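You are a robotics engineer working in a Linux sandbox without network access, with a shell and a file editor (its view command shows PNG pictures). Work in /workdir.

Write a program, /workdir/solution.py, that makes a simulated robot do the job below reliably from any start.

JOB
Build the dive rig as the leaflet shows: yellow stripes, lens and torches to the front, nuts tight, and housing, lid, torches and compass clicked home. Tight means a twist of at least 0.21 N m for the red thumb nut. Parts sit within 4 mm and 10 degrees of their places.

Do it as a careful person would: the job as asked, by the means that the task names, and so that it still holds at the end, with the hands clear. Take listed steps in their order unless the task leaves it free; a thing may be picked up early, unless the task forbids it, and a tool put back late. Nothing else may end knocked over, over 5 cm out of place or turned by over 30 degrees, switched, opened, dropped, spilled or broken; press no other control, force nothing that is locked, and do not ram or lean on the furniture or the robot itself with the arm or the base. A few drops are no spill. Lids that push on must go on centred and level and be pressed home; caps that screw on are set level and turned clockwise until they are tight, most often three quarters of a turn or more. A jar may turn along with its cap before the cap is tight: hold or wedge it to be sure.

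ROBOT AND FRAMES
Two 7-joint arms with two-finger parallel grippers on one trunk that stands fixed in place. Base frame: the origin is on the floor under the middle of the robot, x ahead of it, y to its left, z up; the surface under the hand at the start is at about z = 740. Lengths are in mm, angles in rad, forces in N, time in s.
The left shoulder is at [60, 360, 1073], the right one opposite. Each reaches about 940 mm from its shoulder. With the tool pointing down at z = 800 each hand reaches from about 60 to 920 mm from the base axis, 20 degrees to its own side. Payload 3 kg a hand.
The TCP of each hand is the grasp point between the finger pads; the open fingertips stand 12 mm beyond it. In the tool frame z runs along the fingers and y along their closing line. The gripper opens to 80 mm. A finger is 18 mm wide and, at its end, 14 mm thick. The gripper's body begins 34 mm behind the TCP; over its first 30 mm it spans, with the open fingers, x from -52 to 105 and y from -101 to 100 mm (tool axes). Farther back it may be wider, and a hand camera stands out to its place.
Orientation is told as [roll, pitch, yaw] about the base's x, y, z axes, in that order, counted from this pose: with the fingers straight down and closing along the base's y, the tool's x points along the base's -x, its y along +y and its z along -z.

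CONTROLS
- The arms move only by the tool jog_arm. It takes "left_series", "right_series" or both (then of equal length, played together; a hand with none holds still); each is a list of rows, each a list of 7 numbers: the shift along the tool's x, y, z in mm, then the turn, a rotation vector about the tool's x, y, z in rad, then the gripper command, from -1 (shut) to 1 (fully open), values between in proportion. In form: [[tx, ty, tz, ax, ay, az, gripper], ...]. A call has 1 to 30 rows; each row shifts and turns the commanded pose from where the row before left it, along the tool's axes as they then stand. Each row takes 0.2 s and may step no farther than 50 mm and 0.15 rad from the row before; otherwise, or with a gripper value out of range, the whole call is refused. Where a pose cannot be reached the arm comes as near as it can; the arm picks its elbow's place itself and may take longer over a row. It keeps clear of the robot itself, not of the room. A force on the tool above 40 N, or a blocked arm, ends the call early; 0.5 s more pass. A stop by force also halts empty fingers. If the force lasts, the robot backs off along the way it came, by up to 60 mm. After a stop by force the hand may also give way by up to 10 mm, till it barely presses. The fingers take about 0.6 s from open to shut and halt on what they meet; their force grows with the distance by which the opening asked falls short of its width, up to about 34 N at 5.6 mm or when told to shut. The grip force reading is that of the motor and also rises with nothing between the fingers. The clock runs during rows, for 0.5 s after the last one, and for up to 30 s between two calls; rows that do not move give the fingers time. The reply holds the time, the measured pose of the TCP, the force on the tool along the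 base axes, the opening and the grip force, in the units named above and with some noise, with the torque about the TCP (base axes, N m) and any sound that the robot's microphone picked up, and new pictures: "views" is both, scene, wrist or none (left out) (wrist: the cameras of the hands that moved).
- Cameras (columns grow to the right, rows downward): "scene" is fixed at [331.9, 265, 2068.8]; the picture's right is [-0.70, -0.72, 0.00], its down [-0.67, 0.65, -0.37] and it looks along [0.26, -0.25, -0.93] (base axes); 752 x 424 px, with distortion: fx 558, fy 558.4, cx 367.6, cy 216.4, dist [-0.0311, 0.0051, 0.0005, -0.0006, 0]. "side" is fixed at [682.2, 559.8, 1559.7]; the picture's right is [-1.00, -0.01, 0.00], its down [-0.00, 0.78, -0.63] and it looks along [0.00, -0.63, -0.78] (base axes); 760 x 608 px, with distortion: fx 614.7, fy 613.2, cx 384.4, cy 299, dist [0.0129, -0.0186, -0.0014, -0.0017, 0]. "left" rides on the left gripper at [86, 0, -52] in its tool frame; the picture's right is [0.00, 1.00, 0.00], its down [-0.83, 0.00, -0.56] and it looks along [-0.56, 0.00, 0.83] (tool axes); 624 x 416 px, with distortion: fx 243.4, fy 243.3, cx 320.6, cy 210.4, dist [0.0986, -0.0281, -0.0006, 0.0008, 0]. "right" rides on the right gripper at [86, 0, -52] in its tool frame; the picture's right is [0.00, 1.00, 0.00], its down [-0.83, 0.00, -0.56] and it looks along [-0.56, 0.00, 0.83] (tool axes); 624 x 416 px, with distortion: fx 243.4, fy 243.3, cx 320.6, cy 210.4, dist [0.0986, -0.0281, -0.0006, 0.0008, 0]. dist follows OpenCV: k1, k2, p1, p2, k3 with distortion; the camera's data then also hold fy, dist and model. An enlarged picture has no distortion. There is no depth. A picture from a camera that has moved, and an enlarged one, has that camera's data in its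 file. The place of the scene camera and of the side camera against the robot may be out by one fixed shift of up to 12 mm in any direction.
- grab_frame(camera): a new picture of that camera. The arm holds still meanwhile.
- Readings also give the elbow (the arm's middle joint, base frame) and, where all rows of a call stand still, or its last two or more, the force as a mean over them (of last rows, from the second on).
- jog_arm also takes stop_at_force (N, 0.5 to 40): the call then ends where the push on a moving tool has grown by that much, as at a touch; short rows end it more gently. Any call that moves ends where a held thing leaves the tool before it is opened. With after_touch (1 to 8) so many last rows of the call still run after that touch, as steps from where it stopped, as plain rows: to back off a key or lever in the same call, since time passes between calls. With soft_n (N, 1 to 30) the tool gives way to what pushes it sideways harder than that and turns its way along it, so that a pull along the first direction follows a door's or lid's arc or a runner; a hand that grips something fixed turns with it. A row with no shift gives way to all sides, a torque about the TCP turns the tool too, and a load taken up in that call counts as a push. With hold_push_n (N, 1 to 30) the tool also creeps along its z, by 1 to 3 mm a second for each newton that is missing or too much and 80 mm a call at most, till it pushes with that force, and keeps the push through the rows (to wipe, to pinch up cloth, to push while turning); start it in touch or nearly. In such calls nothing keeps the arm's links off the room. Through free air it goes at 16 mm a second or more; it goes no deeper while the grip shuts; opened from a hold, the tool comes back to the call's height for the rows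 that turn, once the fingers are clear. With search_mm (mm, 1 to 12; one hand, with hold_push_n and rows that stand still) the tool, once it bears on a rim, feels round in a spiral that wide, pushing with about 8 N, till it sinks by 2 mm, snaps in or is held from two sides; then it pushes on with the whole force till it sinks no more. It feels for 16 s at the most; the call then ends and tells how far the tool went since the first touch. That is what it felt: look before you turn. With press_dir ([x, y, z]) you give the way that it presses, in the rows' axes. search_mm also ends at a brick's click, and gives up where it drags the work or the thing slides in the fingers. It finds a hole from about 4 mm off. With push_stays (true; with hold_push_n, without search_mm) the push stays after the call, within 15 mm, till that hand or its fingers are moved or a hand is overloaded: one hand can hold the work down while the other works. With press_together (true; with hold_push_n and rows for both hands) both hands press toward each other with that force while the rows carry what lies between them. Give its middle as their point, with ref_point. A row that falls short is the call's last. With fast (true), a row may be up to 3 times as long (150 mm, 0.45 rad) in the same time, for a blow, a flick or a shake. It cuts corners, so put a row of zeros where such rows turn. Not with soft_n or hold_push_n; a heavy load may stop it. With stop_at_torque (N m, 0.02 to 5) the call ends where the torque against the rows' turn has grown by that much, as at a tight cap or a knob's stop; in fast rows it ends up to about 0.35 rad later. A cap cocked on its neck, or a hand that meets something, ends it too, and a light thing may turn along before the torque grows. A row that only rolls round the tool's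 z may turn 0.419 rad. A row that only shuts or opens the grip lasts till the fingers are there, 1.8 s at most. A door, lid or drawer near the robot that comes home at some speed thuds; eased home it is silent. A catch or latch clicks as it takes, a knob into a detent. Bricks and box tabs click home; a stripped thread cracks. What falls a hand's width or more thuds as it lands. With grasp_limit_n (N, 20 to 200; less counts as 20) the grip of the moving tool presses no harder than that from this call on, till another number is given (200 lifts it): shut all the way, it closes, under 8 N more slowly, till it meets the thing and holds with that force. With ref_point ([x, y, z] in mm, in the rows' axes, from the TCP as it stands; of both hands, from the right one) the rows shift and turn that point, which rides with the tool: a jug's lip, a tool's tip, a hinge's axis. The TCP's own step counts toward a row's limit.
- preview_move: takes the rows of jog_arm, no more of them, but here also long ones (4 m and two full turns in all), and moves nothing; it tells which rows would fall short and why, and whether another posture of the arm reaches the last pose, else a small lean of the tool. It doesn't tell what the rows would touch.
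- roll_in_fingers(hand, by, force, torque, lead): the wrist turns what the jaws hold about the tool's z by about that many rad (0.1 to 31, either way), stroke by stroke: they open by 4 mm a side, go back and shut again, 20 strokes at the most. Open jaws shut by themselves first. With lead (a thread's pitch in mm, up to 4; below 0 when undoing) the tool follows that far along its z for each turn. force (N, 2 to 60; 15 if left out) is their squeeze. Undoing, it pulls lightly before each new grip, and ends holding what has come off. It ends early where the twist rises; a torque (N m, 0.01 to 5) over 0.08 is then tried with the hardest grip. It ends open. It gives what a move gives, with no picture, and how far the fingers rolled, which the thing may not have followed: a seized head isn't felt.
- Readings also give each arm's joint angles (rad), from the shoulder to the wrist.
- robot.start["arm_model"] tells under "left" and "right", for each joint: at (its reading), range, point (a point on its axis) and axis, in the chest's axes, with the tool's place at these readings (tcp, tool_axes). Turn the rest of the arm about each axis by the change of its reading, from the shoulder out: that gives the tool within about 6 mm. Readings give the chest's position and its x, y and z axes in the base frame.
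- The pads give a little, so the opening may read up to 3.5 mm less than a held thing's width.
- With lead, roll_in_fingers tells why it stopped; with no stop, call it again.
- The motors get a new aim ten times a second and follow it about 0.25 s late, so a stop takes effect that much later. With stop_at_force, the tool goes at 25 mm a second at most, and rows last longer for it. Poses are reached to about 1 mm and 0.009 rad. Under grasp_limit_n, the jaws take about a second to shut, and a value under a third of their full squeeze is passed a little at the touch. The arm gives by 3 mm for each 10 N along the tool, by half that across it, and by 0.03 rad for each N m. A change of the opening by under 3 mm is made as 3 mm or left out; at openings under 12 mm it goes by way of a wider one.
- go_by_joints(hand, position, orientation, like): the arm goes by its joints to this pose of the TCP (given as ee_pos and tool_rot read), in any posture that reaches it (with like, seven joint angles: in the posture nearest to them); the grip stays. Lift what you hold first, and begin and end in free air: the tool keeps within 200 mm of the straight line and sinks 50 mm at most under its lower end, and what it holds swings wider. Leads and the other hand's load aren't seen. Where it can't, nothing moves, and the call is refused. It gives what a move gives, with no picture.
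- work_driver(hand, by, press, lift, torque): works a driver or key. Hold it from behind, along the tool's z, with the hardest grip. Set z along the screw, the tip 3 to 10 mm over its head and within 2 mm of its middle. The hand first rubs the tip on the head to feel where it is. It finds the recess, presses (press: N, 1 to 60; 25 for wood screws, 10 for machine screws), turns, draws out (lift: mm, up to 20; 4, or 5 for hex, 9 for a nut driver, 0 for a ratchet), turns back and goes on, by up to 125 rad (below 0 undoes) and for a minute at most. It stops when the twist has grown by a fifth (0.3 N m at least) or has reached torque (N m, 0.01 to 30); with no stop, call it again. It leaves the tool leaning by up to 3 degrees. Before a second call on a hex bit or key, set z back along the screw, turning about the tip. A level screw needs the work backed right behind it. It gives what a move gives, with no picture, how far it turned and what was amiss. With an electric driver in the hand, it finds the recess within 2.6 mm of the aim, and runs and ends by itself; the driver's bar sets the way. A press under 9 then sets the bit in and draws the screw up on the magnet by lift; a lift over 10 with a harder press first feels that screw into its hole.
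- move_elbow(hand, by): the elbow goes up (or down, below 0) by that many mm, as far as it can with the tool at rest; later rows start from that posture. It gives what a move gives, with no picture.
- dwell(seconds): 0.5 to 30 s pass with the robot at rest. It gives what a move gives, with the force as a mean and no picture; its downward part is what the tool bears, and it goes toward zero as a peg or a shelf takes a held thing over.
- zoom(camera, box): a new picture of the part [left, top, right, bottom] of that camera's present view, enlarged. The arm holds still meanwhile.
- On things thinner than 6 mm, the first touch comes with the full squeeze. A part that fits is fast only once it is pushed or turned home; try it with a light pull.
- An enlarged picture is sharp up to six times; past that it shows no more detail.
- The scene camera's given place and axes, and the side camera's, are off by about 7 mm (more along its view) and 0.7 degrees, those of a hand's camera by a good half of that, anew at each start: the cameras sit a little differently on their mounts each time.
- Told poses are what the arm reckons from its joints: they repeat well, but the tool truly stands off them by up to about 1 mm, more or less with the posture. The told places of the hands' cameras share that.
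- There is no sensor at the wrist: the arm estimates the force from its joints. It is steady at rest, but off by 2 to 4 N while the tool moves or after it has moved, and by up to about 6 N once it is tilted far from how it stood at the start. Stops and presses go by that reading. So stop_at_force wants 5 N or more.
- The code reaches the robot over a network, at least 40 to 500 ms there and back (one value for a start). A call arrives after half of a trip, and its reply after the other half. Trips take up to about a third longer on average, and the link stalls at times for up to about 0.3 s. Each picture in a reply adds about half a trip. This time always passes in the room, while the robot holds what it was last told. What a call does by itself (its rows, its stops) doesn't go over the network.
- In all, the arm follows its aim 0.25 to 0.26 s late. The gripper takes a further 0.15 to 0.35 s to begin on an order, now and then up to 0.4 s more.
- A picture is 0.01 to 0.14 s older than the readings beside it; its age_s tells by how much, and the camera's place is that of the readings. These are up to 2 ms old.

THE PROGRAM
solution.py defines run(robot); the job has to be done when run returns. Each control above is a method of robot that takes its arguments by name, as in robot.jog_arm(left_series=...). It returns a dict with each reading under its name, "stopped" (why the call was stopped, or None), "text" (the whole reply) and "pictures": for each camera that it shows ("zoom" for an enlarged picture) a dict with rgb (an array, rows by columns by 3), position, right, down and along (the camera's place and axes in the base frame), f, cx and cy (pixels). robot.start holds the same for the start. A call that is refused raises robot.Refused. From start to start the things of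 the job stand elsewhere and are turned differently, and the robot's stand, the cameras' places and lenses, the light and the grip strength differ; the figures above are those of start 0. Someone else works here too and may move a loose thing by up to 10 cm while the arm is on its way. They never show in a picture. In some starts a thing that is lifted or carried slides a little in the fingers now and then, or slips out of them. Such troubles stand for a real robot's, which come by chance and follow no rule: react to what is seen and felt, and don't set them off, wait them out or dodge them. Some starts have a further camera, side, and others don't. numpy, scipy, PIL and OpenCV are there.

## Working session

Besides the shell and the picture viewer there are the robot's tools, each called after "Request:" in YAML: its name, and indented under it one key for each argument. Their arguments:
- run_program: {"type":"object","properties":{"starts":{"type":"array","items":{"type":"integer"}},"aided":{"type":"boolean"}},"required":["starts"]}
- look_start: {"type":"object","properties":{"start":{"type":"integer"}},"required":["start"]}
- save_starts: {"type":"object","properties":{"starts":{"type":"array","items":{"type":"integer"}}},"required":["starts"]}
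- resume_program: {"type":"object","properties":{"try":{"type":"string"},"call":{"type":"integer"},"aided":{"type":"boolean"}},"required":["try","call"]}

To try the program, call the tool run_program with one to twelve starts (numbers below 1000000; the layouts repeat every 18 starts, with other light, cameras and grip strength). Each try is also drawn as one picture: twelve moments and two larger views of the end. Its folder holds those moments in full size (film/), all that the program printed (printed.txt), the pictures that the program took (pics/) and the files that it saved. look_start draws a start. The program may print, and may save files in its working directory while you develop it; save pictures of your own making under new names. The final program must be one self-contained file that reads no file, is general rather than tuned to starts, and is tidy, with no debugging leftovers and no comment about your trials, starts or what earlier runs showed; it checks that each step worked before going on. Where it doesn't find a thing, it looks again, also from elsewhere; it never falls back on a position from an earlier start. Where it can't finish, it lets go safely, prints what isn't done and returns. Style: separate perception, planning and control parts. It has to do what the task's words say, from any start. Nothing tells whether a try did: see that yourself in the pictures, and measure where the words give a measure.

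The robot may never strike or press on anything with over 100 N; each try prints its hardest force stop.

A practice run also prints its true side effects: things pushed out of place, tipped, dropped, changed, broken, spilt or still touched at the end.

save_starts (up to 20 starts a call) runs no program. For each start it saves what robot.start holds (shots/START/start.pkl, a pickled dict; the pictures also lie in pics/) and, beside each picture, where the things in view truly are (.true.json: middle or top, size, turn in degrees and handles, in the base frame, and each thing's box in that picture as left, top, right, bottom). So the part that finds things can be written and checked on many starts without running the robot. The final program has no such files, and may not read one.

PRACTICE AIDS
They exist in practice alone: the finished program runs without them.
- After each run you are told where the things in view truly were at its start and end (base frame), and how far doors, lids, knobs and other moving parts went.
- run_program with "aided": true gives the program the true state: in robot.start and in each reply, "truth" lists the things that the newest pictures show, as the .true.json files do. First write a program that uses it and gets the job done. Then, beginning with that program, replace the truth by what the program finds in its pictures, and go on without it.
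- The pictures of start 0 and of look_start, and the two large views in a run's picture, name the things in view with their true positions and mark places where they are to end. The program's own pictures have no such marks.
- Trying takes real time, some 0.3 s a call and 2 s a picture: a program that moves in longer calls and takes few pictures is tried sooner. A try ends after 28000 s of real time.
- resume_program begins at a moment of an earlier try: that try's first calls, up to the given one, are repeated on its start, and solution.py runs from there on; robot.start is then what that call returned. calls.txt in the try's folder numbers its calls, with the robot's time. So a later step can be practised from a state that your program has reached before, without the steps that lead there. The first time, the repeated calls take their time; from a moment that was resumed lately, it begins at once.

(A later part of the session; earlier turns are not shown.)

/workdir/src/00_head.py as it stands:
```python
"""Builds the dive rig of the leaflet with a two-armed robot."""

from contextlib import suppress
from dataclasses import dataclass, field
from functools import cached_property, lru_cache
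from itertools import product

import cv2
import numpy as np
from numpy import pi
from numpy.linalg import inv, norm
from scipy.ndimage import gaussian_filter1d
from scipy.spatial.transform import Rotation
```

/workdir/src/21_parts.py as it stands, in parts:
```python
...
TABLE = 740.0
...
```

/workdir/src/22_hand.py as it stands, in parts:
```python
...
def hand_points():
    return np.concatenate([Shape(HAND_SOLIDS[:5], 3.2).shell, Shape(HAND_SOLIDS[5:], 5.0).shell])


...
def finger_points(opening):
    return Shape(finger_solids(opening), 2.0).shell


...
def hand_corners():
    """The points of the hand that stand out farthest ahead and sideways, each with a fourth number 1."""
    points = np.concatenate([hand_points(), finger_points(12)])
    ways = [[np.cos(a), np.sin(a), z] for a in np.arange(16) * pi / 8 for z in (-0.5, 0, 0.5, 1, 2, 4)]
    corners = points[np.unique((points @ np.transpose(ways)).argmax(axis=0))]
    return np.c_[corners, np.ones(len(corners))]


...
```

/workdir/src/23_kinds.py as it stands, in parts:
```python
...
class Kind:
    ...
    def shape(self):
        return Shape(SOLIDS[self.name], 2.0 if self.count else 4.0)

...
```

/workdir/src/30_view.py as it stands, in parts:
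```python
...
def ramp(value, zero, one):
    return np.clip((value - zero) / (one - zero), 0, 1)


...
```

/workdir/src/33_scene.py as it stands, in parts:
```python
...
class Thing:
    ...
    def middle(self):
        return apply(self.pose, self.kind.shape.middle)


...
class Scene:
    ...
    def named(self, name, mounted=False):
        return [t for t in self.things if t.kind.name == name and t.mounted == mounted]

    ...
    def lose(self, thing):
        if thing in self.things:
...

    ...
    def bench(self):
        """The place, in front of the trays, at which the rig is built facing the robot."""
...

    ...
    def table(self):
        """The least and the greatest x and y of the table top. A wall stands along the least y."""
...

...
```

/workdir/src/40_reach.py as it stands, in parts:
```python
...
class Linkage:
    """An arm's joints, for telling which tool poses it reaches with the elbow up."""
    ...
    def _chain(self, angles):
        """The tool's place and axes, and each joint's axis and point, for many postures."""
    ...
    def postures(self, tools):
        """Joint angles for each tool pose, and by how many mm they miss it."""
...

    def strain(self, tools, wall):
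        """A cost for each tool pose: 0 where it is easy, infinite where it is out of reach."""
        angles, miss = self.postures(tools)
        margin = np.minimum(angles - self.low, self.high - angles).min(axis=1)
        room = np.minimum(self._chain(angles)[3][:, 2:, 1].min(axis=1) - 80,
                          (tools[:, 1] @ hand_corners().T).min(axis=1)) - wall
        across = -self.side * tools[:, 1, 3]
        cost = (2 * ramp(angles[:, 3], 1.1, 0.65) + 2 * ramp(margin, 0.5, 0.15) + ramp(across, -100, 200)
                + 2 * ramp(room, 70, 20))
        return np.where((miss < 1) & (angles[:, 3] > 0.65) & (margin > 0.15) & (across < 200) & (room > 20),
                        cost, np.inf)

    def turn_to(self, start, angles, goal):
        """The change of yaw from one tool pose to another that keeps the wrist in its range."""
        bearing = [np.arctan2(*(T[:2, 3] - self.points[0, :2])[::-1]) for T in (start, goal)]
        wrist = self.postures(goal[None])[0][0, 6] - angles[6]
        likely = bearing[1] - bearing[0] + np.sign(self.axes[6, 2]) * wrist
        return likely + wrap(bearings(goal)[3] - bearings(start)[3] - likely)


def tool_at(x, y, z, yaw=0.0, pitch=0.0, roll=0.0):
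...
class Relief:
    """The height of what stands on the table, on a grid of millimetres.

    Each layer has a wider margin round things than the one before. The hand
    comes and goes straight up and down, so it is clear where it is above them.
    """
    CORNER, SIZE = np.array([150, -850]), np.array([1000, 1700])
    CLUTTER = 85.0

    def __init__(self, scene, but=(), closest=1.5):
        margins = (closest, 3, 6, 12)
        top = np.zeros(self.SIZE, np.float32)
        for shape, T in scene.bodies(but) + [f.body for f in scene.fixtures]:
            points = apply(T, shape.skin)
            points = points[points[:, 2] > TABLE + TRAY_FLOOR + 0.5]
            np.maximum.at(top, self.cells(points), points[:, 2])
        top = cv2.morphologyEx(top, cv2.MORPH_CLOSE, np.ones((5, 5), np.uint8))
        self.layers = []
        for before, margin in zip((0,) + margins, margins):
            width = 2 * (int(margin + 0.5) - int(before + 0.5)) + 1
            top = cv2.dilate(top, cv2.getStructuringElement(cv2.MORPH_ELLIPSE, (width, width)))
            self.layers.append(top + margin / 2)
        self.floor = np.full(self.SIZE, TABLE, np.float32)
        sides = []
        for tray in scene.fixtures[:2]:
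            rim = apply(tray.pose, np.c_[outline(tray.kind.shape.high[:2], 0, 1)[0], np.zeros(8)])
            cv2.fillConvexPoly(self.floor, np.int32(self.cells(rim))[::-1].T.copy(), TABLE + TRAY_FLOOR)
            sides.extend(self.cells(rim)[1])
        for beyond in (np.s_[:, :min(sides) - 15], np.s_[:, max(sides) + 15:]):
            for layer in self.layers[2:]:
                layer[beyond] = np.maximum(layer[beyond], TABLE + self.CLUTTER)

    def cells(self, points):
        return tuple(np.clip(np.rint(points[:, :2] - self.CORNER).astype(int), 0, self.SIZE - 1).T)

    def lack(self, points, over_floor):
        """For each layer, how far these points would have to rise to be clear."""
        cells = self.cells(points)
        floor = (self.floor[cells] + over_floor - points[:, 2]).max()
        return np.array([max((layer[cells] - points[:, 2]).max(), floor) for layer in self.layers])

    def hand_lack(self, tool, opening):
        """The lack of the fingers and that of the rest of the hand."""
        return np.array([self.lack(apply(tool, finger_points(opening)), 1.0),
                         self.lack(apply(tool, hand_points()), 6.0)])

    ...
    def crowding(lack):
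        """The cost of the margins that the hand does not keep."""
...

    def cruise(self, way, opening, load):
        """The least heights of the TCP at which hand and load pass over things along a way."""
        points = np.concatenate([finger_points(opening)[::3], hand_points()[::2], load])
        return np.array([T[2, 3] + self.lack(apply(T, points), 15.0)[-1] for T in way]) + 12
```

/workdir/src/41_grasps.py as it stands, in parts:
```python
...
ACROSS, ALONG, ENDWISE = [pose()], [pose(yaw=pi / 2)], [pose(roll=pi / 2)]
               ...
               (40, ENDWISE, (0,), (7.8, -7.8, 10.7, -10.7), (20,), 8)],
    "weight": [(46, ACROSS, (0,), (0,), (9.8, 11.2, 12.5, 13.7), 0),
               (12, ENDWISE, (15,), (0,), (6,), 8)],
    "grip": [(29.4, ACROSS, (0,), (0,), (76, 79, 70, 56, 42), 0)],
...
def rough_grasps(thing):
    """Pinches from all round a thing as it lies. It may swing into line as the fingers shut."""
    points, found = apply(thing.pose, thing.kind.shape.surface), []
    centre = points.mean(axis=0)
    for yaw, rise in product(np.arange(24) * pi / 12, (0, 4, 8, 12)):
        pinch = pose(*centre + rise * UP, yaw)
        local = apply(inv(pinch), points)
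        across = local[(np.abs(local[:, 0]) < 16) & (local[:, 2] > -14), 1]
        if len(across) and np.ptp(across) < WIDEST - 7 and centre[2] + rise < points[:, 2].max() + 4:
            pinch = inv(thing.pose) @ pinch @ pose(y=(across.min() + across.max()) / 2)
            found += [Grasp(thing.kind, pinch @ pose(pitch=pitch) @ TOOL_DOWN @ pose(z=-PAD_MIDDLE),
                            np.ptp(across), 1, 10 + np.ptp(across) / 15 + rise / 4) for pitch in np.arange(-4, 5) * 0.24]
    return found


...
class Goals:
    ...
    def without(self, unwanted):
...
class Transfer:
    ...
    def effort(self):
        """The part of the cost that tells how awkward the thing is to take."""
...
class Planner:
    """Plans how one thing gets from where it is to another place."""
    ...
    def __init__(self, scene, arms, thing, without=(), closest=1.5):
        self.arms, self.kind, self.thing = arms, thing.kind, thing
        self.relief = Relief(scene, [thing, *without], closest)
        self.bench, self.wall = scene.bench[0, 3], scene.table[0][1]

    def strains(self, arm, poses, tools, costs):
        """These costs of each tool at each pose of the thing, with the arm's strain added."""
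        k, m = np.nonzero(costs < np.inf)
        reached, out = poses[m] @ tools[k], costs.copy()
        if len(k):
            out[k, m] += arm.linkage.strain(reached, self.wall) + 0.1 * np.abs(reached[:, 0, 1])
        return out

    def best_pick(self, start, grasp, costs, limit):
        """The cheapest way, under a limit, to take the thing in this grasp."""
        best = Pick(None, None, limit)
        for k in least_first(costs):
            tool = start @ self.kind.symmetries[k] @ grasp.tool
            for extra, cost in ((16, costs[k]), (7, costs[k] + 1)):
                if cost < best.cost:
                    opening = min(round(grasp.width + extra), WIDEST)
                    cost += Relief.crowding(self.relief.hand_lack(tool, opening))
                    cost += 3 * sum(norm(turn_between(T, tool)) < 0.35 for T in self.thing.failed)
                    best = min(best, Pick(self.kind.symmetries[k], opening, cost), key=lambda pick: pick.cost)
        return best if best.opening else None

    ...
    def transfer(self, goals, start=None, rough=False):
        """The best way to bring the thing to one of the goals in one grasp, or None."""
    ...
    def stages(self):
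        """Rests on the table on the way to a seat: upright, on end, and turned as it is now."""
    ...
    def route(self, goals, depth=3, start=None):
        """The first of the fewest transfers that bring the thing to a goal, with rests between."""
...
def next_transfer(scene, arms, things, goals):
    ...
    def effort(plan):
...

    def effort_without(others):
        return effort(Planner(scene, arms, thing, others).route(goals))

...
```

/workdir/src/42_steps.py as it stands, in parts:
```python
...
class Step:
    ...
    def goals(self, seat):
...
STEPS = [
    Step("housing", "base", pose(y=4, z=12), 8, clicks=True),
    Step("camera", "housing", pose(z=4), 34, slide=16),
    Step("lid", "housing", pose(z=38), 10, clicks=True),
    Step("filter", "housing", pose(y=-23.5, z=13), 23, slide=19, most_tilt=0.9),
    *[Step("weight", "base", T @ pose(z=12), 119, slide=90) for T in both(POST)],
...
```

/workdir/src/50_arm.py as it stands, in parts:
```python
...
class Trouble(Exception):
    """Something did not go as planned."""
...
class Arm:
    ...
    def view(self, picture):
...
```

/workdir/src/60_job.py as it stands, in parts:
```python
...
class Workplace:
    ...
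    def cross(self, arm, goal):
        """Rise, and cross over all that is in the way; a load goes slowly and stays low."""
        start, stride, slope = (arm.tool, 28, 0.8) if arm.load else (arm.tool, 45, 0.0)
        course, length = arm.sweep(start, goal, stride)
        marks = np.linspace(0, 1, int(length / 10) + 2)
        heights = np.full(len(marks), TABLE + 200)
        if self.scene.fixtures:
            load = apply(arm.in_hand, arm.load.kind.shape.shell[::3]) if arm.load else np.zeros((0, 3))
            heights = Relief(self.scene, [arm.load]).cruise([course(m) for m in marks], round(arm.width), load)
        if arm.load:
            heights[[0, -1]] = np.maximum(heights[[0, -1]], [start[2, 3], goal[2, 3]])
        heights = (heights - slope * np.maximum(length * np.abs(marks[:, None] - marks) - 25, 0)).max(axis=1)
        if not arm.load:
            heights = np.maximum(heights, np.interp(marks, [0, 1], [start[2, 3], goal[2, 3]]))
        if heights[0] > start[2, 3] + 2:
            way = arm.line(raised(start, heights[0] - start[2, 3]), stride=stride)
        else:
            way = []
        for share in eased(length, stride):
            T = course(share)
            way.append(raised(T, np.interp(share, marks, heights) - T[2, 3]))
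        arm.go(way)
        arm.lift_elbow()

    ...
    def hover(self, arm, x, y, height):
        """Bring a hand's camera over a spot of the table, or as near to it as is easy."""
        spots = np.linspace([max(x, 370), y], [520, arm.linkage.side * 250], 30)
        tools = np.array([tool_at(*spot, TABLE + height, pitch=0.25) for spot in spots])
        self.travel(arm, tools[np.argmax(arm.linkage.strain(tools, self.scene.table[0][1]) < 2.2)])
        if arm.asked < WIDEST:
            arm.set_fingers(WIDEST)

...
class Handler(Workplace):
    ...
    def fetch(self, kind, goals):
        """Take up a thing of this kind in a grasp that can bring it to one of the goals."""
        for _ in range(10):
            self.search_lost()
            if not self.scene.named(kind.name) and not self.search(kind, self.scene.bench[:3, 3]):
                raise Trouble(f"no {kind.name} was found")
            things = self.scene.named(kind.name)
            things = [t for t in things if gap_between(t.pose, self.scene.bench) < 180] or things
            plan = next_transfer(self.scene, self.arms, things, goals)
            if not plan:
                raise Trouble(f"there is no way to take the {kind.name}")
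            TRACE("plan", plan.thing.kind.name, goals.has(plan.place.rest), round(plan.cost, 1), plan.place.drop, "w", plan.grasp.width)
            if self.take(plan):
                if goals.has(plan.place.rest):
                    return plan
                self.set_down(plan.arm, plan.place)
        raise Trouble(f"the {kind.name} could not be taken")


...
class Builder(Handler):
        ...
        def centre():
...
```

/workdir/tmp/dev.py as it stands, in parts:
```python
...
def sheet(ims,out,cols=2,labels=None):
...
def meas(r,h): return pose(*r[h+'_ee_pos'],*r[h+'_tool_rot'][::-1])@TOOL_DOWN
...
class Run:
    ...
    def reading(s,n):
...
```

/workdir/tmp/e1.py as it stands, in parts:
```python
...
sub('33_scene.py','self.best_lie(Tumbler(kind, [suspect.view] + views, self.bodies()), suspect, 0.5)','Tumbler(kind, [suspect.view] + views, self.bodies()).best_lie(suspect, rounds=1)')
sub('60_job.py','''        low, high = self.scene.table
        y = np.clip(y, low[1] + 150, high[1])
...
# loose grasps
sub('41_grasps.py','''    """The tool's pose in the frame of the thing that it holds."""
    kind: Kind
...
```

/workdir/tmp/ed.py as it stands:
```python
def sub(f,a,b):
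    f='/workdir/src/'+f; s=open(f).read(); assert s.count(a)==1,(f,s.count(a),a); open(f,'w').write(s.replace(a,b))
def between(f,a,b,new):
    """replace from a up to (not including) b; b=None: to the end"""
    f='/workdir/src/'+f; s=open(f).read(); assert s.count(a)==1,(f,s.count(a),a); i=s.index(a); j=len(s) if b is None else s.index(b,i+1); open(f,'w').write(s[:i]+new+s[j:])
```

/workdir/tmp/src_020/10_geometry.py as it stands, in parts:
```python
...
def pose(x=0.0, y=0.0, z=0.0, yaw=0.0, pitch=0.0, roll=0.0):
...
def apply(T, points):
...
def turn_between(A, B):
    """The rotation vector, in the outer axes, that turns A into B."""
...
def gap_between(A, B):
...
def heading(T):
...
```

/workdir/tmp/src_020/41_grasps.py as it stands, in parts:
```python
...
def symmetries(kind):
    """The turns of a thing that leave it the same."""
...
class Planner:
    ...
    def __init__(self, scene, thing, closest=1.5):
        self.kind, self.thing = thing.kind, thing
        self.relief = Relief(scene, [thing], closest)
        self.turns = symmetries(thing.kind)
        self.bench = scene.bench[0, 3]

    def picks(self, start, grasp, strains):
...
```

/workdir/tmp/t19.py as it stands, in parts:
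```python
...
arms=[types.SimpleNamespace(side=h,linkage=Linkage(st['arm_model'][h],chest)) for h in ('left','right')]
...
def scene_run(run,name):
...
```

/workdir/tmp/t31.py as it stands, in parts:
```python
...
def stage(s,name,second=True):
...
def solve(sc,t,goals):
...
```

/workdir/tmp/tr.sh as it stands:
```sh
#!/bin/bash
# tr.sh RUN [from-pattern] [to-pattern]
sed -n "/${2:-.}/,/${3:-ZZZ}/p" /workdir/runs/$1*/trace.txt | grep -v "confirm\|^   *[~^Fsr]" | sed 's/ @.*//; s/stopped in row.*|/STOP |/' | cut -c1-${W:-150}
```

```bash
cd /workdir; W=170 bash tmp/tr.sh 022_start1 | grep -v "suspect\|hardest press" | tail -n 42; cd tmp; python - <<'E'
from t19 import *
np.set_printoptions(precision=3,suppress=True,linewidth=200)
R=Run('022_start1')
for n in (55,57,64,71):
    r=R.reading(n); print(n+1,r['right_ee_pos'],r['right_joint angles'],r['right_elbow'],r['right_ft_force'])
L=Linkage(R.start['arm_model']['right'],chest); r=R.reading(57)
print(L._chain(np.array([r['right_joint angles']]))[3][0]); print(L._chain(np.array([r['right_joint angles']]))[2][0]); T=meas(r,'right'); a=L.postures(T[None])[0]; print(a); print(L._chain(a)[3][0])
print([(t.kind.name,t.pose[:3,3].round()) for t in scene_run('022_start1','T58').fixtures])
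E
ls ../runs/022_start1/film
```

```text
[81] plan torch True 21.50 0.00 w 56
[84] take torch right [699.91 -45.7  759.65   2.31  -0.64  -0.46] 63 [-0.1 -5.2]
[86] TROUBLE the hand met something on its way to the torch
[86] ===== T86 t=1198.7 cpu 12
[88] plan torch True 24.50 0.00 w 56
[91] take torch right [699.85 -45.76 759.58   2.31  -0.64  -0.46] 63 [-0.  -5.1]
[93] TROUBLE the hand met something on its way to the torch
[93] ===== T93 t=1210.8 cpu 12
[95] plan torch True 27.50 0.00 w 56
[98] take torch right [699.81 -45.52 759.51   2.31  -0.64  -0.46] 63 [ 0. -5.]
[100] TROUBLE the hand met something on its way to the torch
[100] ===== T100 t=1222.7 cpu 13
[102] plan torch False 31.40 0.00 w 56
[104] elbow [ -43.  -442.9 1370.9] [ 4. 93. 13.] [ -43.  -405.  1379.1]
[107] take torch left [700.41 -46.12 759.73   2.3   -0.56  -0.39] 63 [ -0.1 -12.2]
[112] gripped 55.90 [-0.2 -0.3  0.8]
[116] elbow [ 266.   455.9 1306.8] [  5. -96.  15.] [ 269.   413.  1317.9]
[117] held torch #55 e0.67 c1.00 n316 in1.0 x=0.54,0.35,-0.57,-0.004,-0.019,0.007
[119] set down [ 0.1  1.1 -0.5] 1.10
[122] plan torch True 1.40 0.00 w 29.80
[125] take torch left [473.66 302.66 787.05  -1.05   0.18   0.1 ] 46 [-32.4 -70.1]
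[130] gripped 29.30 [-0.8 -0.1 -0.7]
[134] held torch #59 e0.60 c0.89 n369 in0.9 x=0.76,0.022,-0.42,0,0.001,-0.001
[134] rig #62 e0.70 c0.86 n985 in1.0 x=0.52,0.13,0.52,-0.004
[134] carrier bar #63 e0.72 c0.82 n474 in0.8 x=0.12,0.15,0.1,-0.001
[134] miss [-3.11  0.24] [-0.    -0.005 -0.01 ] 41.34
[137] held torch #66 e0.59 c0.90 n370 in0.9 x=0.11,-0.034,-0.085,-0.012,0.001,-0.001
[137] rig #67 e0.72 c0.85 n872 in1.0 x=-0.19,-0.36,0.029,0.004
[137] carrier bar #68 e0.79 c0.79 n410 in0.7 x=0.007,0.15,0.17,-0.001
[137] miss [-0.08 -0.41] [0.007 0.008 0.   ] 13.65
[137] drop 0.00 0.00
[140] inserted 1.70 [-1.2  2.5  6. ] -2.20
[141] pressed [0.3 1.7 0.7] 2
[145] seated torch #69 e0.67 c0.99 n498 in1.0 x=0.25,-0.31,0.32,0.002,-0.002,0.001
[145] ===== end t=1325.1 cpu 16
[149] seated compass #70 e0.77 c0.96 n396 in1.0 x=-0.43,-2.21,-0.36,0.01,-0.003,-0.008
[152] seated float #71 e0.89 c0.99 n364 in1.0 x=-0.68,-3.21,-0.37,-0.001,-0.001
[152] rig #72 e0.65 c0.80 n1364 in1.0 x=-0.048,-2.26,-0.42,-0
[152] seated float #73 e0.89 c0.99 n364 in1.0 x=-0.63,-0.99,0.11,-0.002,-0.001
[155] seated float #74 e0.87 c1.00 n364 in1.0 x=-0.084,0.57,0.25,0.001,-0
[158] seated torch #75 e0.71 c0.98 n628 in1.0 x=-0.28,-0.56,-0.19,-0.007,-0.001,-0.009
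[161] seated torch #76 e0.72 c0.98 n628 in1.0 x=0.067,-0.18,0.24,-0.007,-0.002,-0.001
56 [699.7, -44.9, 939.7] [0.869, 0.7, -0.321, 1.524, -0.684, 1.054, -1.304] [249.9, -175.0, 1264.0] [1.2, -0.8, -1.5]
58 [705.3, -46.9, 808.6] [0.827, 0.939, -0.3, 1.45, -0.703, 0.923, -1.173] [282.0, -153.9, 1195.8] [1.6, 0.2, -2.2]
65 [706.7, -45.0, 808.8] [0.82, 0.941, -0.288, 1.445, -0.723, 0.923, -1.155] [283.1, -155.1, 1196.0] [1.2, -0.9, -2.3]
72 [700.4, -45.1, 811.9] [0.815, 0.923, -0.272, 1.463, -0.731, 0.942, -1.171] [281.9, -157.2, 1200.3] [1.9, -0.6, -1.7]
[[  60.144 -360.076 1073.   ]
 [  60.144 -360.076 1073.   ]
 [ 232.716 -172.286 1259.625]
 [ 282.221 -154.564 1196.021]
 [ 574.621    1.534  985.391]
 [ 574.621    1.534  985.391]
 [ 664.309   10.031  880.202]]
[[ 0.     0.     1.   ]
 [-0.736  0.677  0.   ]
 [ 0.546  0.594  0.591]
 [-0.585  0.775 -0.238]
 [ 0.661  0.285 -0.694]
 [-0.75   0.227 -0.621]
 [ 0.415 -0.57  -0.709]]
[[ 0.603  0.918  0.003  1.426 -0.959  1.041 -1.074]]
[[  60.144 -360.076 1073.   ]
 [  60.144 -360.076 1073.   ]
 [ 266.873 -217.637 1264.962]
 [ 308.074 -189.078 1199.409]
 [ 581.118    0.273  990.071]
 [ 581.118    0.273  990.071]
 [ 663.983   10.193  879.546]]
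[('first tray', array([724., 291., 740.])), ('second tray', array([ 720., -286.,  740.])), ('leaflet', array([902., -53., 740.]))]
00_1024s.png
01_1083s.png
02_1083s.png
03_1142s.png
04_1142s.png
05_1204s.png
06_1204s.png
07_1271s.png
08_1271s.png
09_1340s.png
10_1340s.png
11_1357s.png
```

View /workdir/runs/022_start1/film.png

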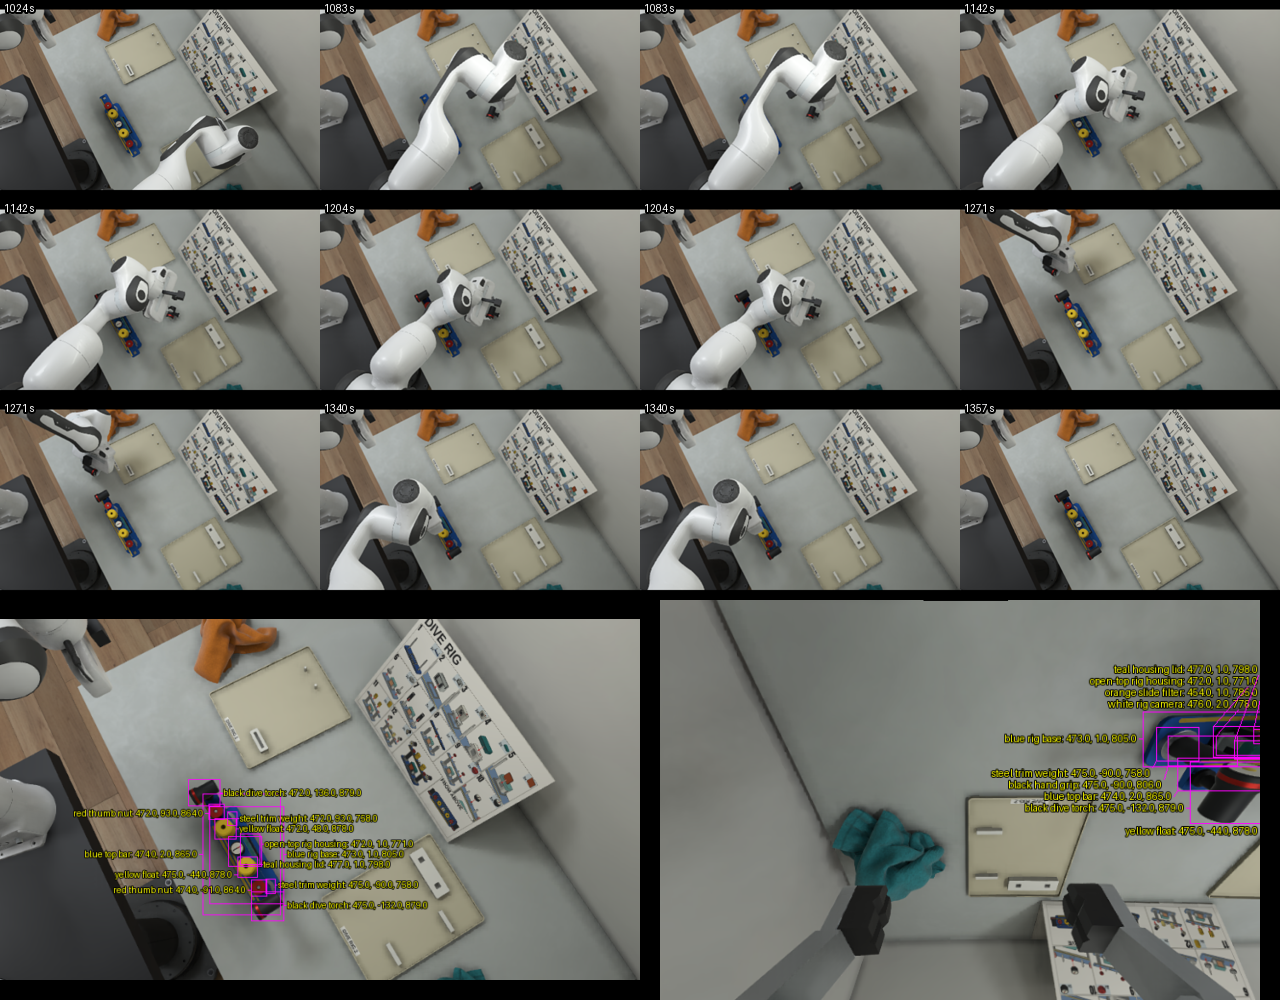

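```bash
cd /workdir/tmp; cat > e2.py <<'E'
from ed import *
sub('00_head.py','from scipy.ndimage import gaussian_filter1d','from scipy.ndimage import gaussian_filter1d, grey_dilation')
between('40_reach.py','    def strain(self, tools, wall):','    def turn_to','''    def balls(self, angles):
        """The middles of balls that take in the forearm and the wrist, which bulges to one side."""
        _, _, axes, points = self._chain(angles)
        back, aside = np.array([[0, 0], [0, 75], [70, 70], [140, 50], [210, 0], [280, 0], [384, 0]]).T[..., None]
        return points[:, None, 5] - back * axes[:, None, 4] + aside * axes[:, None, 5]

    def strain(self, tools, relief):
        """A cost for each tool pose: 0 where it is easy, infinite where it is out of reach."""
        angles, miss = self.postures(tools)
        margin = np.minimum(angles - self.low, self.high - angles).min(axis=1)
        balls = self.balls(angles)
        beside = np.minimum(balls[..., 1].min(axis=1) - relief.BALL, (tools[:, 1] @ hand_corners().T).min(axis=1))
        room = np.minimum(beside - relief.wall, -relief.ball_lack(balls))
        across = -self.side * tools[:, 1, 3]
        cost = (2 * ramp(angles[:, 3], 1.1, 0.65) + 2 * ramp(margin, 0.5, 0.15) + ramp(across, -100, 200)
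                + 2 * ramp(room, 60, 15))
        return np.where((miss < 1) & (angles[:, 3] > 0.65) & (margin > 0.15) & (across < 200) & (room > 15),
                        cost, np.inf)

''')
sub('40_reach.py','''    CLUTTER = 85.0
''','''    CLUTTER, BALL = 85.0, 65.0
''')
sub('40_reach.py','''                layer[beyond] = np.maximum(layer[beyond], TABLE + self.CLUTTER)
''','''                layer[beyond] = np.maximum(layer[beyond], TABLE + self.CLUTTER)
        self.wall = scene.table[0][1]

    @cached_property
    def ball_heights(self):
        """How low the middle of a ball can come, on a grid of centimetres."""
        coarse = np.maximum(self.layers[-1], TABLE).reshape(-1, 10, self.SIZE[1] // 10, 10).max(axis=(1, 3))
        rise = self.BALL ** 2 - 100.0 * (np.mgrid[-6:7, -6:7] ** 2).sum(axis=0)
        return grey_dilation(coarse, footprint=rise > 0, structure=np.sqrt(np.maximum(rise, 0)))

    def ball_lack(self, balls):
        """How far each row of balls would have to rise to be clear."""
        x, y = self.cells(balls.reshape(-1, 3))
        return (self.ball_heights[x // 10, y // 10].reshape(balls.shape[:2]) - balls[..., 2]).max(axis=1)
''')
between('40_reach.py','    def cruise(',None,'''    def cruise(self, way, linkage, opening, load):
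        """The least heights of the TCP at which arm, hand and load pass over things along a way."""
        points = np.concatenate([finger_points(opening)[::3], hand_points()[::2], load])
        lack = np.maximum([self.lack(apply(T, points), 15.0)[-1] for T in way],
                          self.ball_lack(linkage.balls(linkage.postures(way)[0])))
        return way[:, 2, 3] + lack + 12
''')
sub('41_grasps.py','''        self.bench, self.wall = scene.bench[0, 3], scene.table[0][1]
''','''        self.bench = scene.bench[0, 3]
''')
sub('41_grasps.py','arm.linkage.strain(reached, self.wall)','arm.linkage.strain(reached, self.relief)')
sub('41_grasps.py','''            tool = start @ self.kind.symmetries[k] @ grasp.tool
''','''            tool = start @ self.kind.symmetries[k] @ grasp.tool
            if any(norm(turn_between(T, tool)) < 0.35 for T in self.thing.failed):
                continue
''')
sub('41_grasps.py','''                    cost += 3 * sum(norm(turn_between(T, tool)) < 0.35 for T in self.thing.failed)
''','')
sub('60_job.py','''            heights = Relief(self.scene, [arm.load]).cruise([course(m) for m in marks], round(arm.width), load)
''','''            tools = np.array([course(mark) for mark in marks])
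            heights = Relief(self.scene, [arm.load]).cruise(tools, arm.linkage, round(arm.width), load)
''')
sub('60_job.py','arm.linkage.strain(tools, self.scene.table[0][1])','arm.linkage.strain(tools, Relief(self.scene))')
sub('60_job.py','''            if not plan:
                raise Trouble(f"there is no way''','''            if not plan:
                self.scene.lose(things[0])
                raise Trouble(f"there is no way''')
E
python e2.py; cat > t36.py <<'E'
from t31 import *
np.set_printoptions(precision=3,suppress=True,linewidth=200)
R=Run('022_start1'); sc=scene_run('022_start1','T58'); rel=Relief(sc); L=arms[1].linkage
for n in (55,57,64,71):
    r=R.reading(n); T=meas(r,'right'); print(rel.ball_lack(L.balls(np.array([r['right_joint angles']]))),rel.ball_lack(L.balls(L.postures(T[None])[0])))
t=sc.named('torch')[0]; g=STEPS[-1].goals(sc.named('bar',True)[0].pose@STEPS[-1].seat); t0=time.time(); print(solve(sc,t,g),time.time()-t0)
E
python t36.py; python t19.py 0 1
```

```text
[-91.022] [-99.08]
[27.148] [15.66]
[28.21] [16.513]
[24.714] [16.481]
(True, [' r c7.0 w56 0.10>0.10 T', ' r c8.9 w56 0.79>-0.63']) 0.558377742767334
0 115s base r c5.6 w48 0.24>0.24 T | hous NONE | came NONE | lid NONE | filt r c5.7 w4 0.42>0.42 d18 | weig r c10.3 w46 0.63>0.63 d74 | weig r c10.9 w46 0.63>0.63 d75 | grip NONE | grip NONE | bar r c5.4 w36 0.01>0.00 | nut r c1.2 w30 0.00>0.00 | nut r c0.7 w30 0.00>0.00 | comp r c1.2 w30 0.00>0.00 | floa r c0.5 w36 0.00>0.00 | floa r c0.4 w36 0.10>0.10 | torc r c1.0 w30 0.00>0.00 | torc r c0.0 w30 0.00>0.00
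1 58s base r c5.9 w48 0.24>0.24 T | hous NONE | came NONE | lid NONE | filt NONE | weig r c6.3 w46 0.10>0.10 d77 | weig NONE | grip r c2.8 w29 -0.31>-0.31 d2 | grip NONE | bar r c3.8 w36 0.01>0.00 | nut r c1.2 w30 0.00>0.00 | nut r c1.0 w30 0.00>0.00 | comp r c2.0 w30 0.00>0.00 | floa r c0.5 w36 0.00>0.00 | floa r c0.2 w36 0.00>0.00 | torc r c1.0 w30 0.00>0.00 | torc r c0.3 w30 0.00>0.00
```

```bash
cd /workdir/tmp; cat > t37.py <<'E'
from t31 import *
np.set_printoptions(precision=3,suppress=True,linewidth=200)
sc,t,g=stage(0,'housing'); P=Planner(sc,arms,t); rel=P.relief
for T in (tool_at(*t.middle+[0,0,10],pi/2),tool_at(*t.middle+[0,0,10],-pi/2),tool_at(470,0,780,pi/2)):
  for a in arms:
    L=a.linkage; an,m=L.postures(T[None]); b=L.balls(an); print(a.side,L.strain(T[None],rel),rel.ball_lack(b),an,m,rel.wall)
print(b)
print(P.transfer(g))
E
python t37.py; git -C /workdir status 2>/dev/null | head -3; diff <(sed -n '/def best_pick/,/def best_place/p' src_020/41_grasps.py) /dev/null | head -5
```

```text
left [inf] [187.774] [[ 0.114  0.853 -0.005  1.583  0.006  0.706  1.676]] [0.002] -733.8144706237184
right [inf] [-79.107] [[ 0.738  1.321  0.012  0.67  -0.015  1.064 -0.828]] [127.582] -733.8144706237184
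left [inf] [187.774] [[ 0.114  0.853 -0.005  1.583  0.006  0.706 -1.466]] [0.002] -733.8144706237184
right [inf] [-79.107] [[ 0.738  1.321  0.012  0.67  -0.015  1.064  2.314]] [127.582] -733.8144706237184
left [inf] [291.48] [[ 0.712  0.52   0.008  2.21  -0.009  0.411  2.298]] [0.002] -733.8144706237184
right [0.333] [-81.123] [[ 0.705  0.52   0.014  2.211 -0.017  0.411 -0.838]] [0.] -733.8144706237184
[[[ 404.534  -58.86   987.046]
  [ 354.349   -3.124  987.038]
  [ 336.931  -25.534 1051.221]
  [ 329.55   -59.091 1115.406]
  [ 342.243 -114.943 1179.593]
  [ 321.48  -133.637 1243.776]
  [ 290.631 -161.411 1339.133]]]
None
```

```bash
cd /workdir/tmp; python - <<'E'
from t19 import *
np.set_printoptions(precision=3,suppress=True,linewidth=200)
for a in arms: print(a.side); print(np.c_[a.linkage.axes,a.linkage.points,a.linkage.low,a.linkage.high])
im=cv2.imread('/workdir/start0/pics/000_side.png'); im2=cv2.imread('/workdir/runs/022_start1/film/07_1271s.png'); print(im.shape,im2.shape)
sheet([im,im2],'m1.png')
E
```

```text
left
[[   0.       0.      -1.      59.856  359.924 1073.      -2.862    2.862]
 [   0.356    0.934    0.      59.856  359.924 1073.      -1.728    1.728]
 [  -0.021    0.008   -1.      66.357  357.427 1388.9     -2.862    2.862]
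 [   0.453    0.891   -0.002  139.872  320.056 1387.1      0.105    3.037]
 [  -0.792    0.404    0.457  477.741  147.891 1284.8     -2.862    2.862]
 [   0.456    0.89     0.004  477.741  147.891 1284.8     -0.576    3.124]
 [  -0.004   -0.002    1.     556.457  108.023 1178.      -3.648    2.077]]
right
[[   0.       0.       1.      60.144 -360.076 1073.      -2.862    2.862]
 [  -0.094    0.996    0.      60.144 -360.076 1073.      -1.728    1.728]
 [  -0.043   -0.004    0.999   46.645 -361.381 1388.7     -2.862    2.862]
 [  -0.115    0.993   -0.001  128.541 -351.849 1392.2      0.105    3.037]
 [   0.753    0.087   -0.653  471.025 -312.312 1204.1     -2.862    2.862]
 [  -0.114    0.993    0.     471.025 -312.312 1204.1     -0.576    3.124]
 [  -0.002    0.      -1.     558.321 -302.277 1096.9     -3.648    2.077]]
(608, 760, 3) (400, 640, 3)
```

View /workdir/tmp/m1.png

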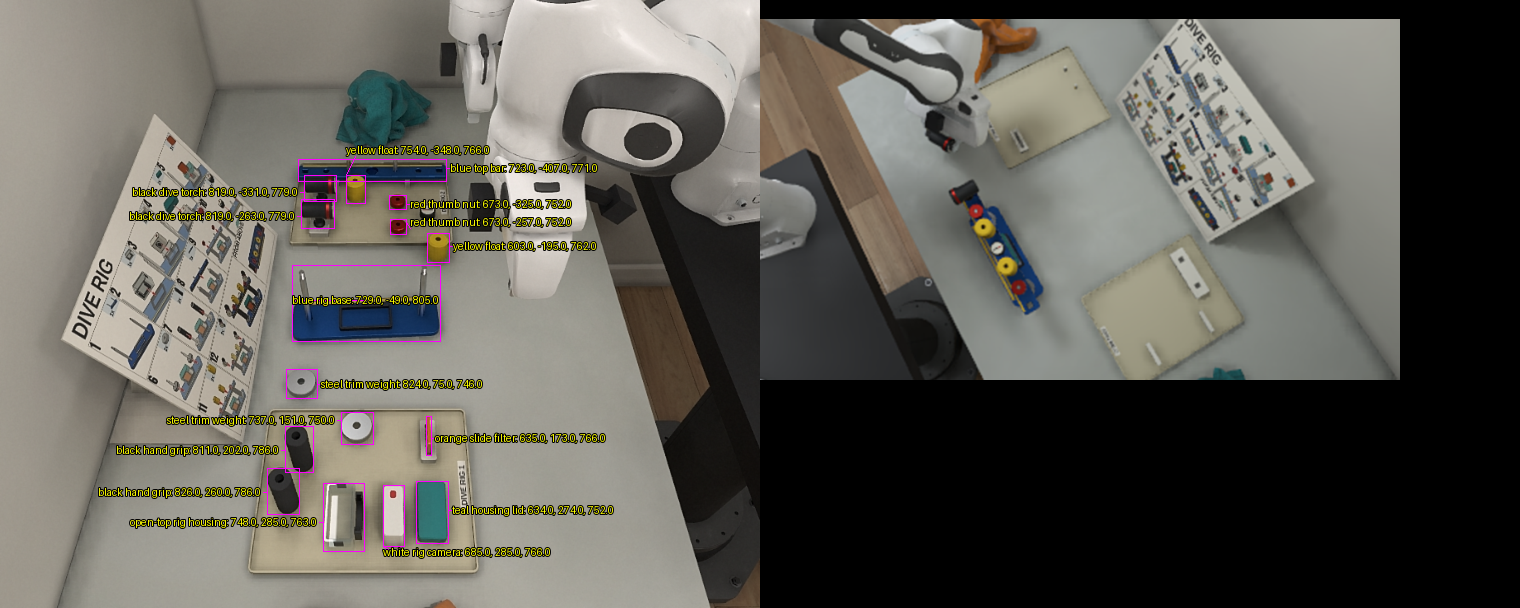

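```bash
cd /workdir/tmp; python - <<'E'
from ed import *
sub('40_reach.py','points[:, None, 5] - back * axes[:, None, 4]','points[:, None, 5] + self.side * back * axes[:, None, 4]')
E
python t36.py; python t19.py 0 1
```

```text
[-91.022] [-99.08]
[27.148] [15.66]
[28.21] [16.513]
[24.714] [16.481]
(True, [' r c7.0 w56 0.10>0.10 T', ' r c8.9 w56 0.79>-0.63']) 0.5733532905578613
0 44s base r c5.6 w48 0.24>0.24 T | hous l c5.1 w38 0.37>0.37 | came l c3.2 w26 0.31>0.31 d15 | lid l c4.1 w38 0.37>0.37 | filt l c2.0 w4 0.21>0.21 d19 | weig l c4.0 w46 0.00>0.00 d78 | weig l c6.4 w46 -0.31>-0.31 d78 | grip l c0.3 w29 0.00>0.00 | grip l c0.9 w29 0.00>0.00 | bar r c5.4 w36 0.01>0.00 | nut r c1.2 w30 0.00>0.00 | nut r c0.7 w30 0.00>0.00 | comp r c1.2 w30 0.00>0.00 | floa r c0.5 w36 0.00>0.00 | floa r c0.4 w36 0.10>0.10 | torc r c1.0 w30 0.00>0.00 | torc r c0.0 w30 0.00>0.00
1 13s base l c5.7 w48 0.24>0.24 T | hous l c4.0 w38 0.31>0.31 | came l c5.4 w64 0.63>0.63 d12 | lid l c5.7 w38 0.38>0.37 | filt l c2.0 w4 0.21>0.21 d19 | weig l c4.0 w46 0.00>0.00 d78 | weig l c5.5 w46 -0.10>-0.10 d77 | grip l c0.2 w29 0.00>0.00 | grip l c1.1 w29 0.10>0.10 d1 | bar r c3.8 w36 0.01>0.00 | nut r c1.2 w30 0.00>0.00 | nut r c1.0 w30 0.00>0.00 | comp r c2.0 w30 0.00>0.00 | floa r c0.5 w36 0.00>0.00 | floa r c0.2 w36 0.00>0.00 | torc r c1.0 w30 0.00>0.00 | torc r c0.3 w30 0.00>0.00
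```

```bash
cd /workdir/tmp; (time python t19.py 020_start13) 2>&1 | head -3; python - <<'E'
from t19 import *
for r in ('020_start13','020_start12'):
    sc=scene_run(r,'base'); print(r,[(t.kind.name,*t.middle[:2].round().astype(int).tolist(),round(np.degrees(heading(t.pose)))) for t in sc.things+sc.fixtures])
ims=[]
for r in ('020_start13','020_start12'):
    R=Run(r); n=[k for k,(a,b,c) in enumerate(R.log[:30]) if a=='zoom']; print(n)
    ims+=[R.view(k).rgb[::-1,::-1,::-1] for k in n[2:4]]
sheet(ims,'m1.png')
E
```

```text
020_start13 80s base l c5.7 w48 0.24>0.24 T | hous l c4.3 w38 0.38>0.37 | came l c3.2 w26 0.31>0.31 d15 | lid l c5.7 w38 0.38>0.37 | weig r c3.2 w46 0.52>0.52 T | filt l c11.0 w44 0.31>0.31 d1 | weig r c5.1 w46 0.00>0.00 d78 | weig NONE | grip l c0.2 w29 0.00>0.00 | grip l c0.8 w29 0.00>0.00 | bar r c4.7 w36 0.04>0.00 | nut r c1.2 w30 0.00>0.00 | nut r c1.3 w30 0.00>0.00 | comp r c1.9 w30 0.00>0.00 | floa r c0.5 w36 0.00>0.00 | floa r c2.9 w36 -0.24>-0.24 | torc r c1.1 w30 0.00>0.00 | torc r c0.4 w30 0.10>0.10

real	1m20.033s
020_start13 [('base', 684, 9, -1), ('bar', 723, -308, 0), ('float', 843, -81, 0), ('float', 734, -145, 0), ('nut', 673, -158, 0), ('nut', 673, -226, 0), ('lid', 621, 385, 90), ('filter', 633, 273, 90), ('torch', 818, -164, -90), ('torch', 818, -232, -90), ('camera', 683, 385, -89), ('grip', 685, 300, 0), ('grip', 716, 241, 0), ('compass', 617, -191, 149), ('housing', 747, 385, -90), ('weight', 647, 176, 0), ('weight', 829, 362, 0), ('first tray', 721, 334, -90), ('second tray', 721, -235, -90), ('leaflet', 971, -7, -90)]
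020_start12 [('base', 713, 86, -89), ('bar', 722, -257, 0), ('float', 739, -174, 0), ('float', 738, -107, 0), ('nut', 671, -175, 0), ('nut', 663, -101, 0), ('lid', 624, 444, 90), ('filter', 635, 332, 89), ('torch', 817, -180, -90), ('torch', 817, -112, -89), ('camera', 832, 315, -175), ('grip', 828, 449, 0), ('grip', 820, 371, 0), ('compass', 616, -141, 86), ('housing', 750, 443, -91), ('weight', 602, 245, 0), ('weight', 749, 345, 0), ('first tray', 723, 392, -90), ('second tray', 719, -187, -89), ('leaflet', 971, 39, -90)]
[3, 5, 9, 12, 16, 18, 22, 25]
[3, 5, 9, 12, 16, 18, 22, 25]
```

View /workdir/tmp/m1.png

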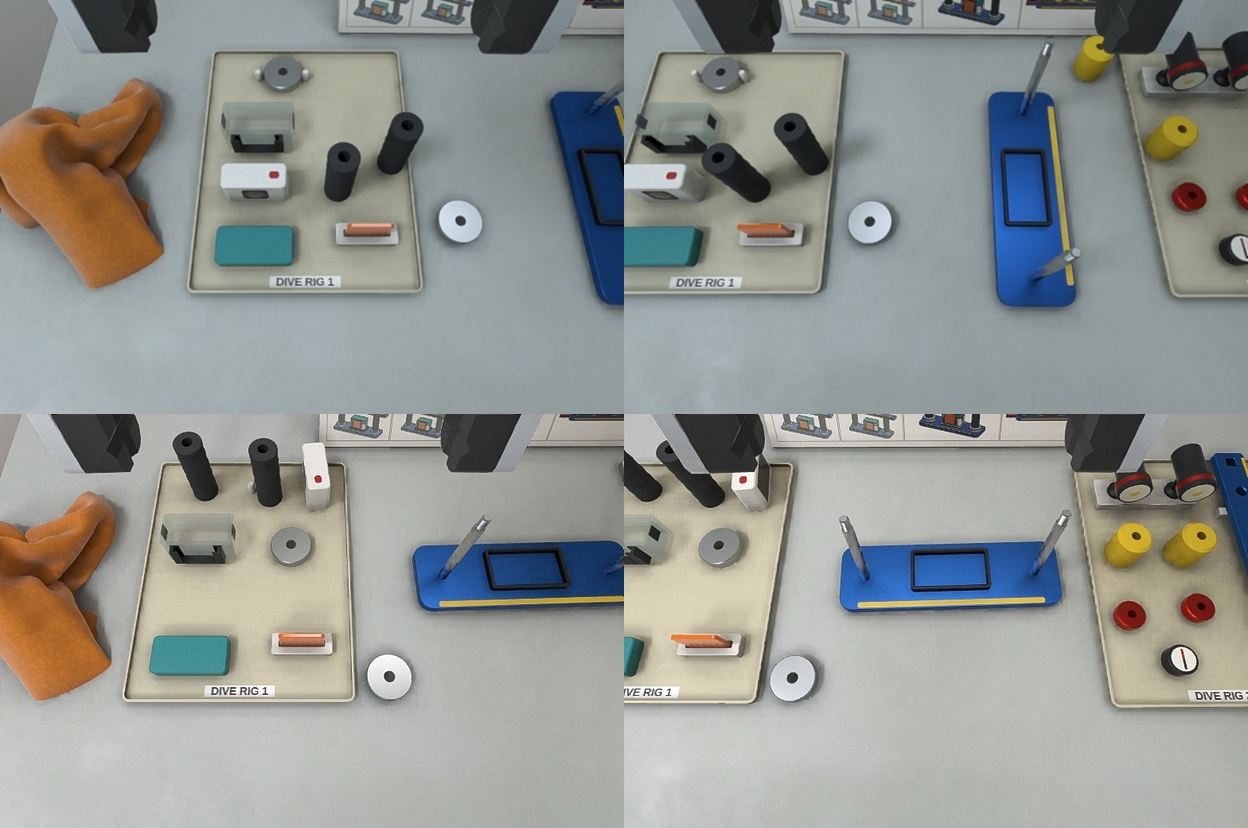

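```bash
cd /workdir/tmp; cat > e3.py <<'E'
from ed import *
sub('41_grasps.py','(9.8, 11.2, 12.5, 13.7), 0),','(9.8, 11.2, 12.5, 13.7), 0),\n               (46, ACROSS, (0,), (0,), (15.4, 16.2), 3),')
sub('41_grasps.py','''    for yaw, rise in product(np.arange(24) * pi / 12, (0, 4, 8, 12)):
''','''    for yaw, rise in product(np.arange(24) * pi / 12, np.linspace(0, points[:, 2].max() + 4 - centre[2], 4)):
''')
sub('41_grasps.py',''' and centre[2] + rise < points[:, 2].max() + 4:''',''':''')
between('41_grasps.py','    def effort_without(others):',None,'''    free = Planner(scene, arms, thing, near).route(goals)
    if not near or not effort(free) < effort(plan) - 3:
        return plan

    def hindrance(other):
        relief = Relief(scene, {thing, *near} - {other})
        return (effort(Planner(scene, arms, thing, [other]).transfer(goals)) < effort(free) + 2,
                Relief.crowding(relief.hand_lack(free.grip, free.pick.opening)))

    for other in sorted(near, key=hindrance, reverse=True)[:3]:
        planner = Planner(scene, arms, other)
        aside = planner.transfer(planner.stages[0].without(lambda T: gap_between(T, thing.pose) < 220))
        if aside and aside.effort < effort(plan):
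            return aside
    return plan
''')
E
python e3.py; (python t19.py 020_start13 & python t19.py 020_start12; wait)
```

```text
020_start13 67s base l c5.7 w48 0.24>0.24 T | hous l c4.3 w38 0.38>0.37 | came l c3.2 w26 0.31>0.31 d15 | lid l c5.7 w38 0.38>0.37 | weig r c3.2 w46 0.52>0.52 T | filt l c11.0 w44 0.31>0.31 d1 | weig r c5.1 w46 0.00>0.00 d78 | weig l c8.8 w46 0.00>0.00 d72 | grip l c0.2 w29 0.00>0.00 | grip l c0.8 w29 0.00>0.00 | bar r c4.7 w36 0.04>0.00 | nut r c1.2 w30 0.00>0.00 | nut r c1.3 w30 0.00>0.00 | comp r c1.9 w30 0.00>0.00 | floa r c0.5 w36 0.00>0.00 | floa r c2.9 w36 -0.24>-0.24 | torc r c1.1 w30 0.00>0.00 | torc r c0.4 w30 0.10>0.10
020_start12 76s base l c5.6 w48 0.24>0.24 T | grip l c0.7 w29 -0.21>-0.21 T | hous l c4.0 w38 0.37>0.37 | came l c11.7 w64 0.52>0.52 d12 | lid l c5.7 w38 0.37>0.37 | filt l c2.0 w4 0.21>0.21 d19 | weig l c4.0 w46 0.00>0.00 d78 | weig l c5.1 w46 -0.10>-0.10 d77 | grip l c0.2 w29 0.00>0.00 | grip l c1.4 w29 0.21>0.21 d1 | bar r c4.4 w36 0.04>0.00 | nut r c1.2 w30 0.00>0.00 | nut r c2.1 w30 0.00>0.00 | comp l c2.3 w30 0.00>0.00 | floa r c0.6 w36 0.00>0.00 | floa r c0.2 w36 0.00>0.00 | torc r c1.3 w30 -0.10>-0.10 | torc r c0.8 w30 0.10>0.10
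```

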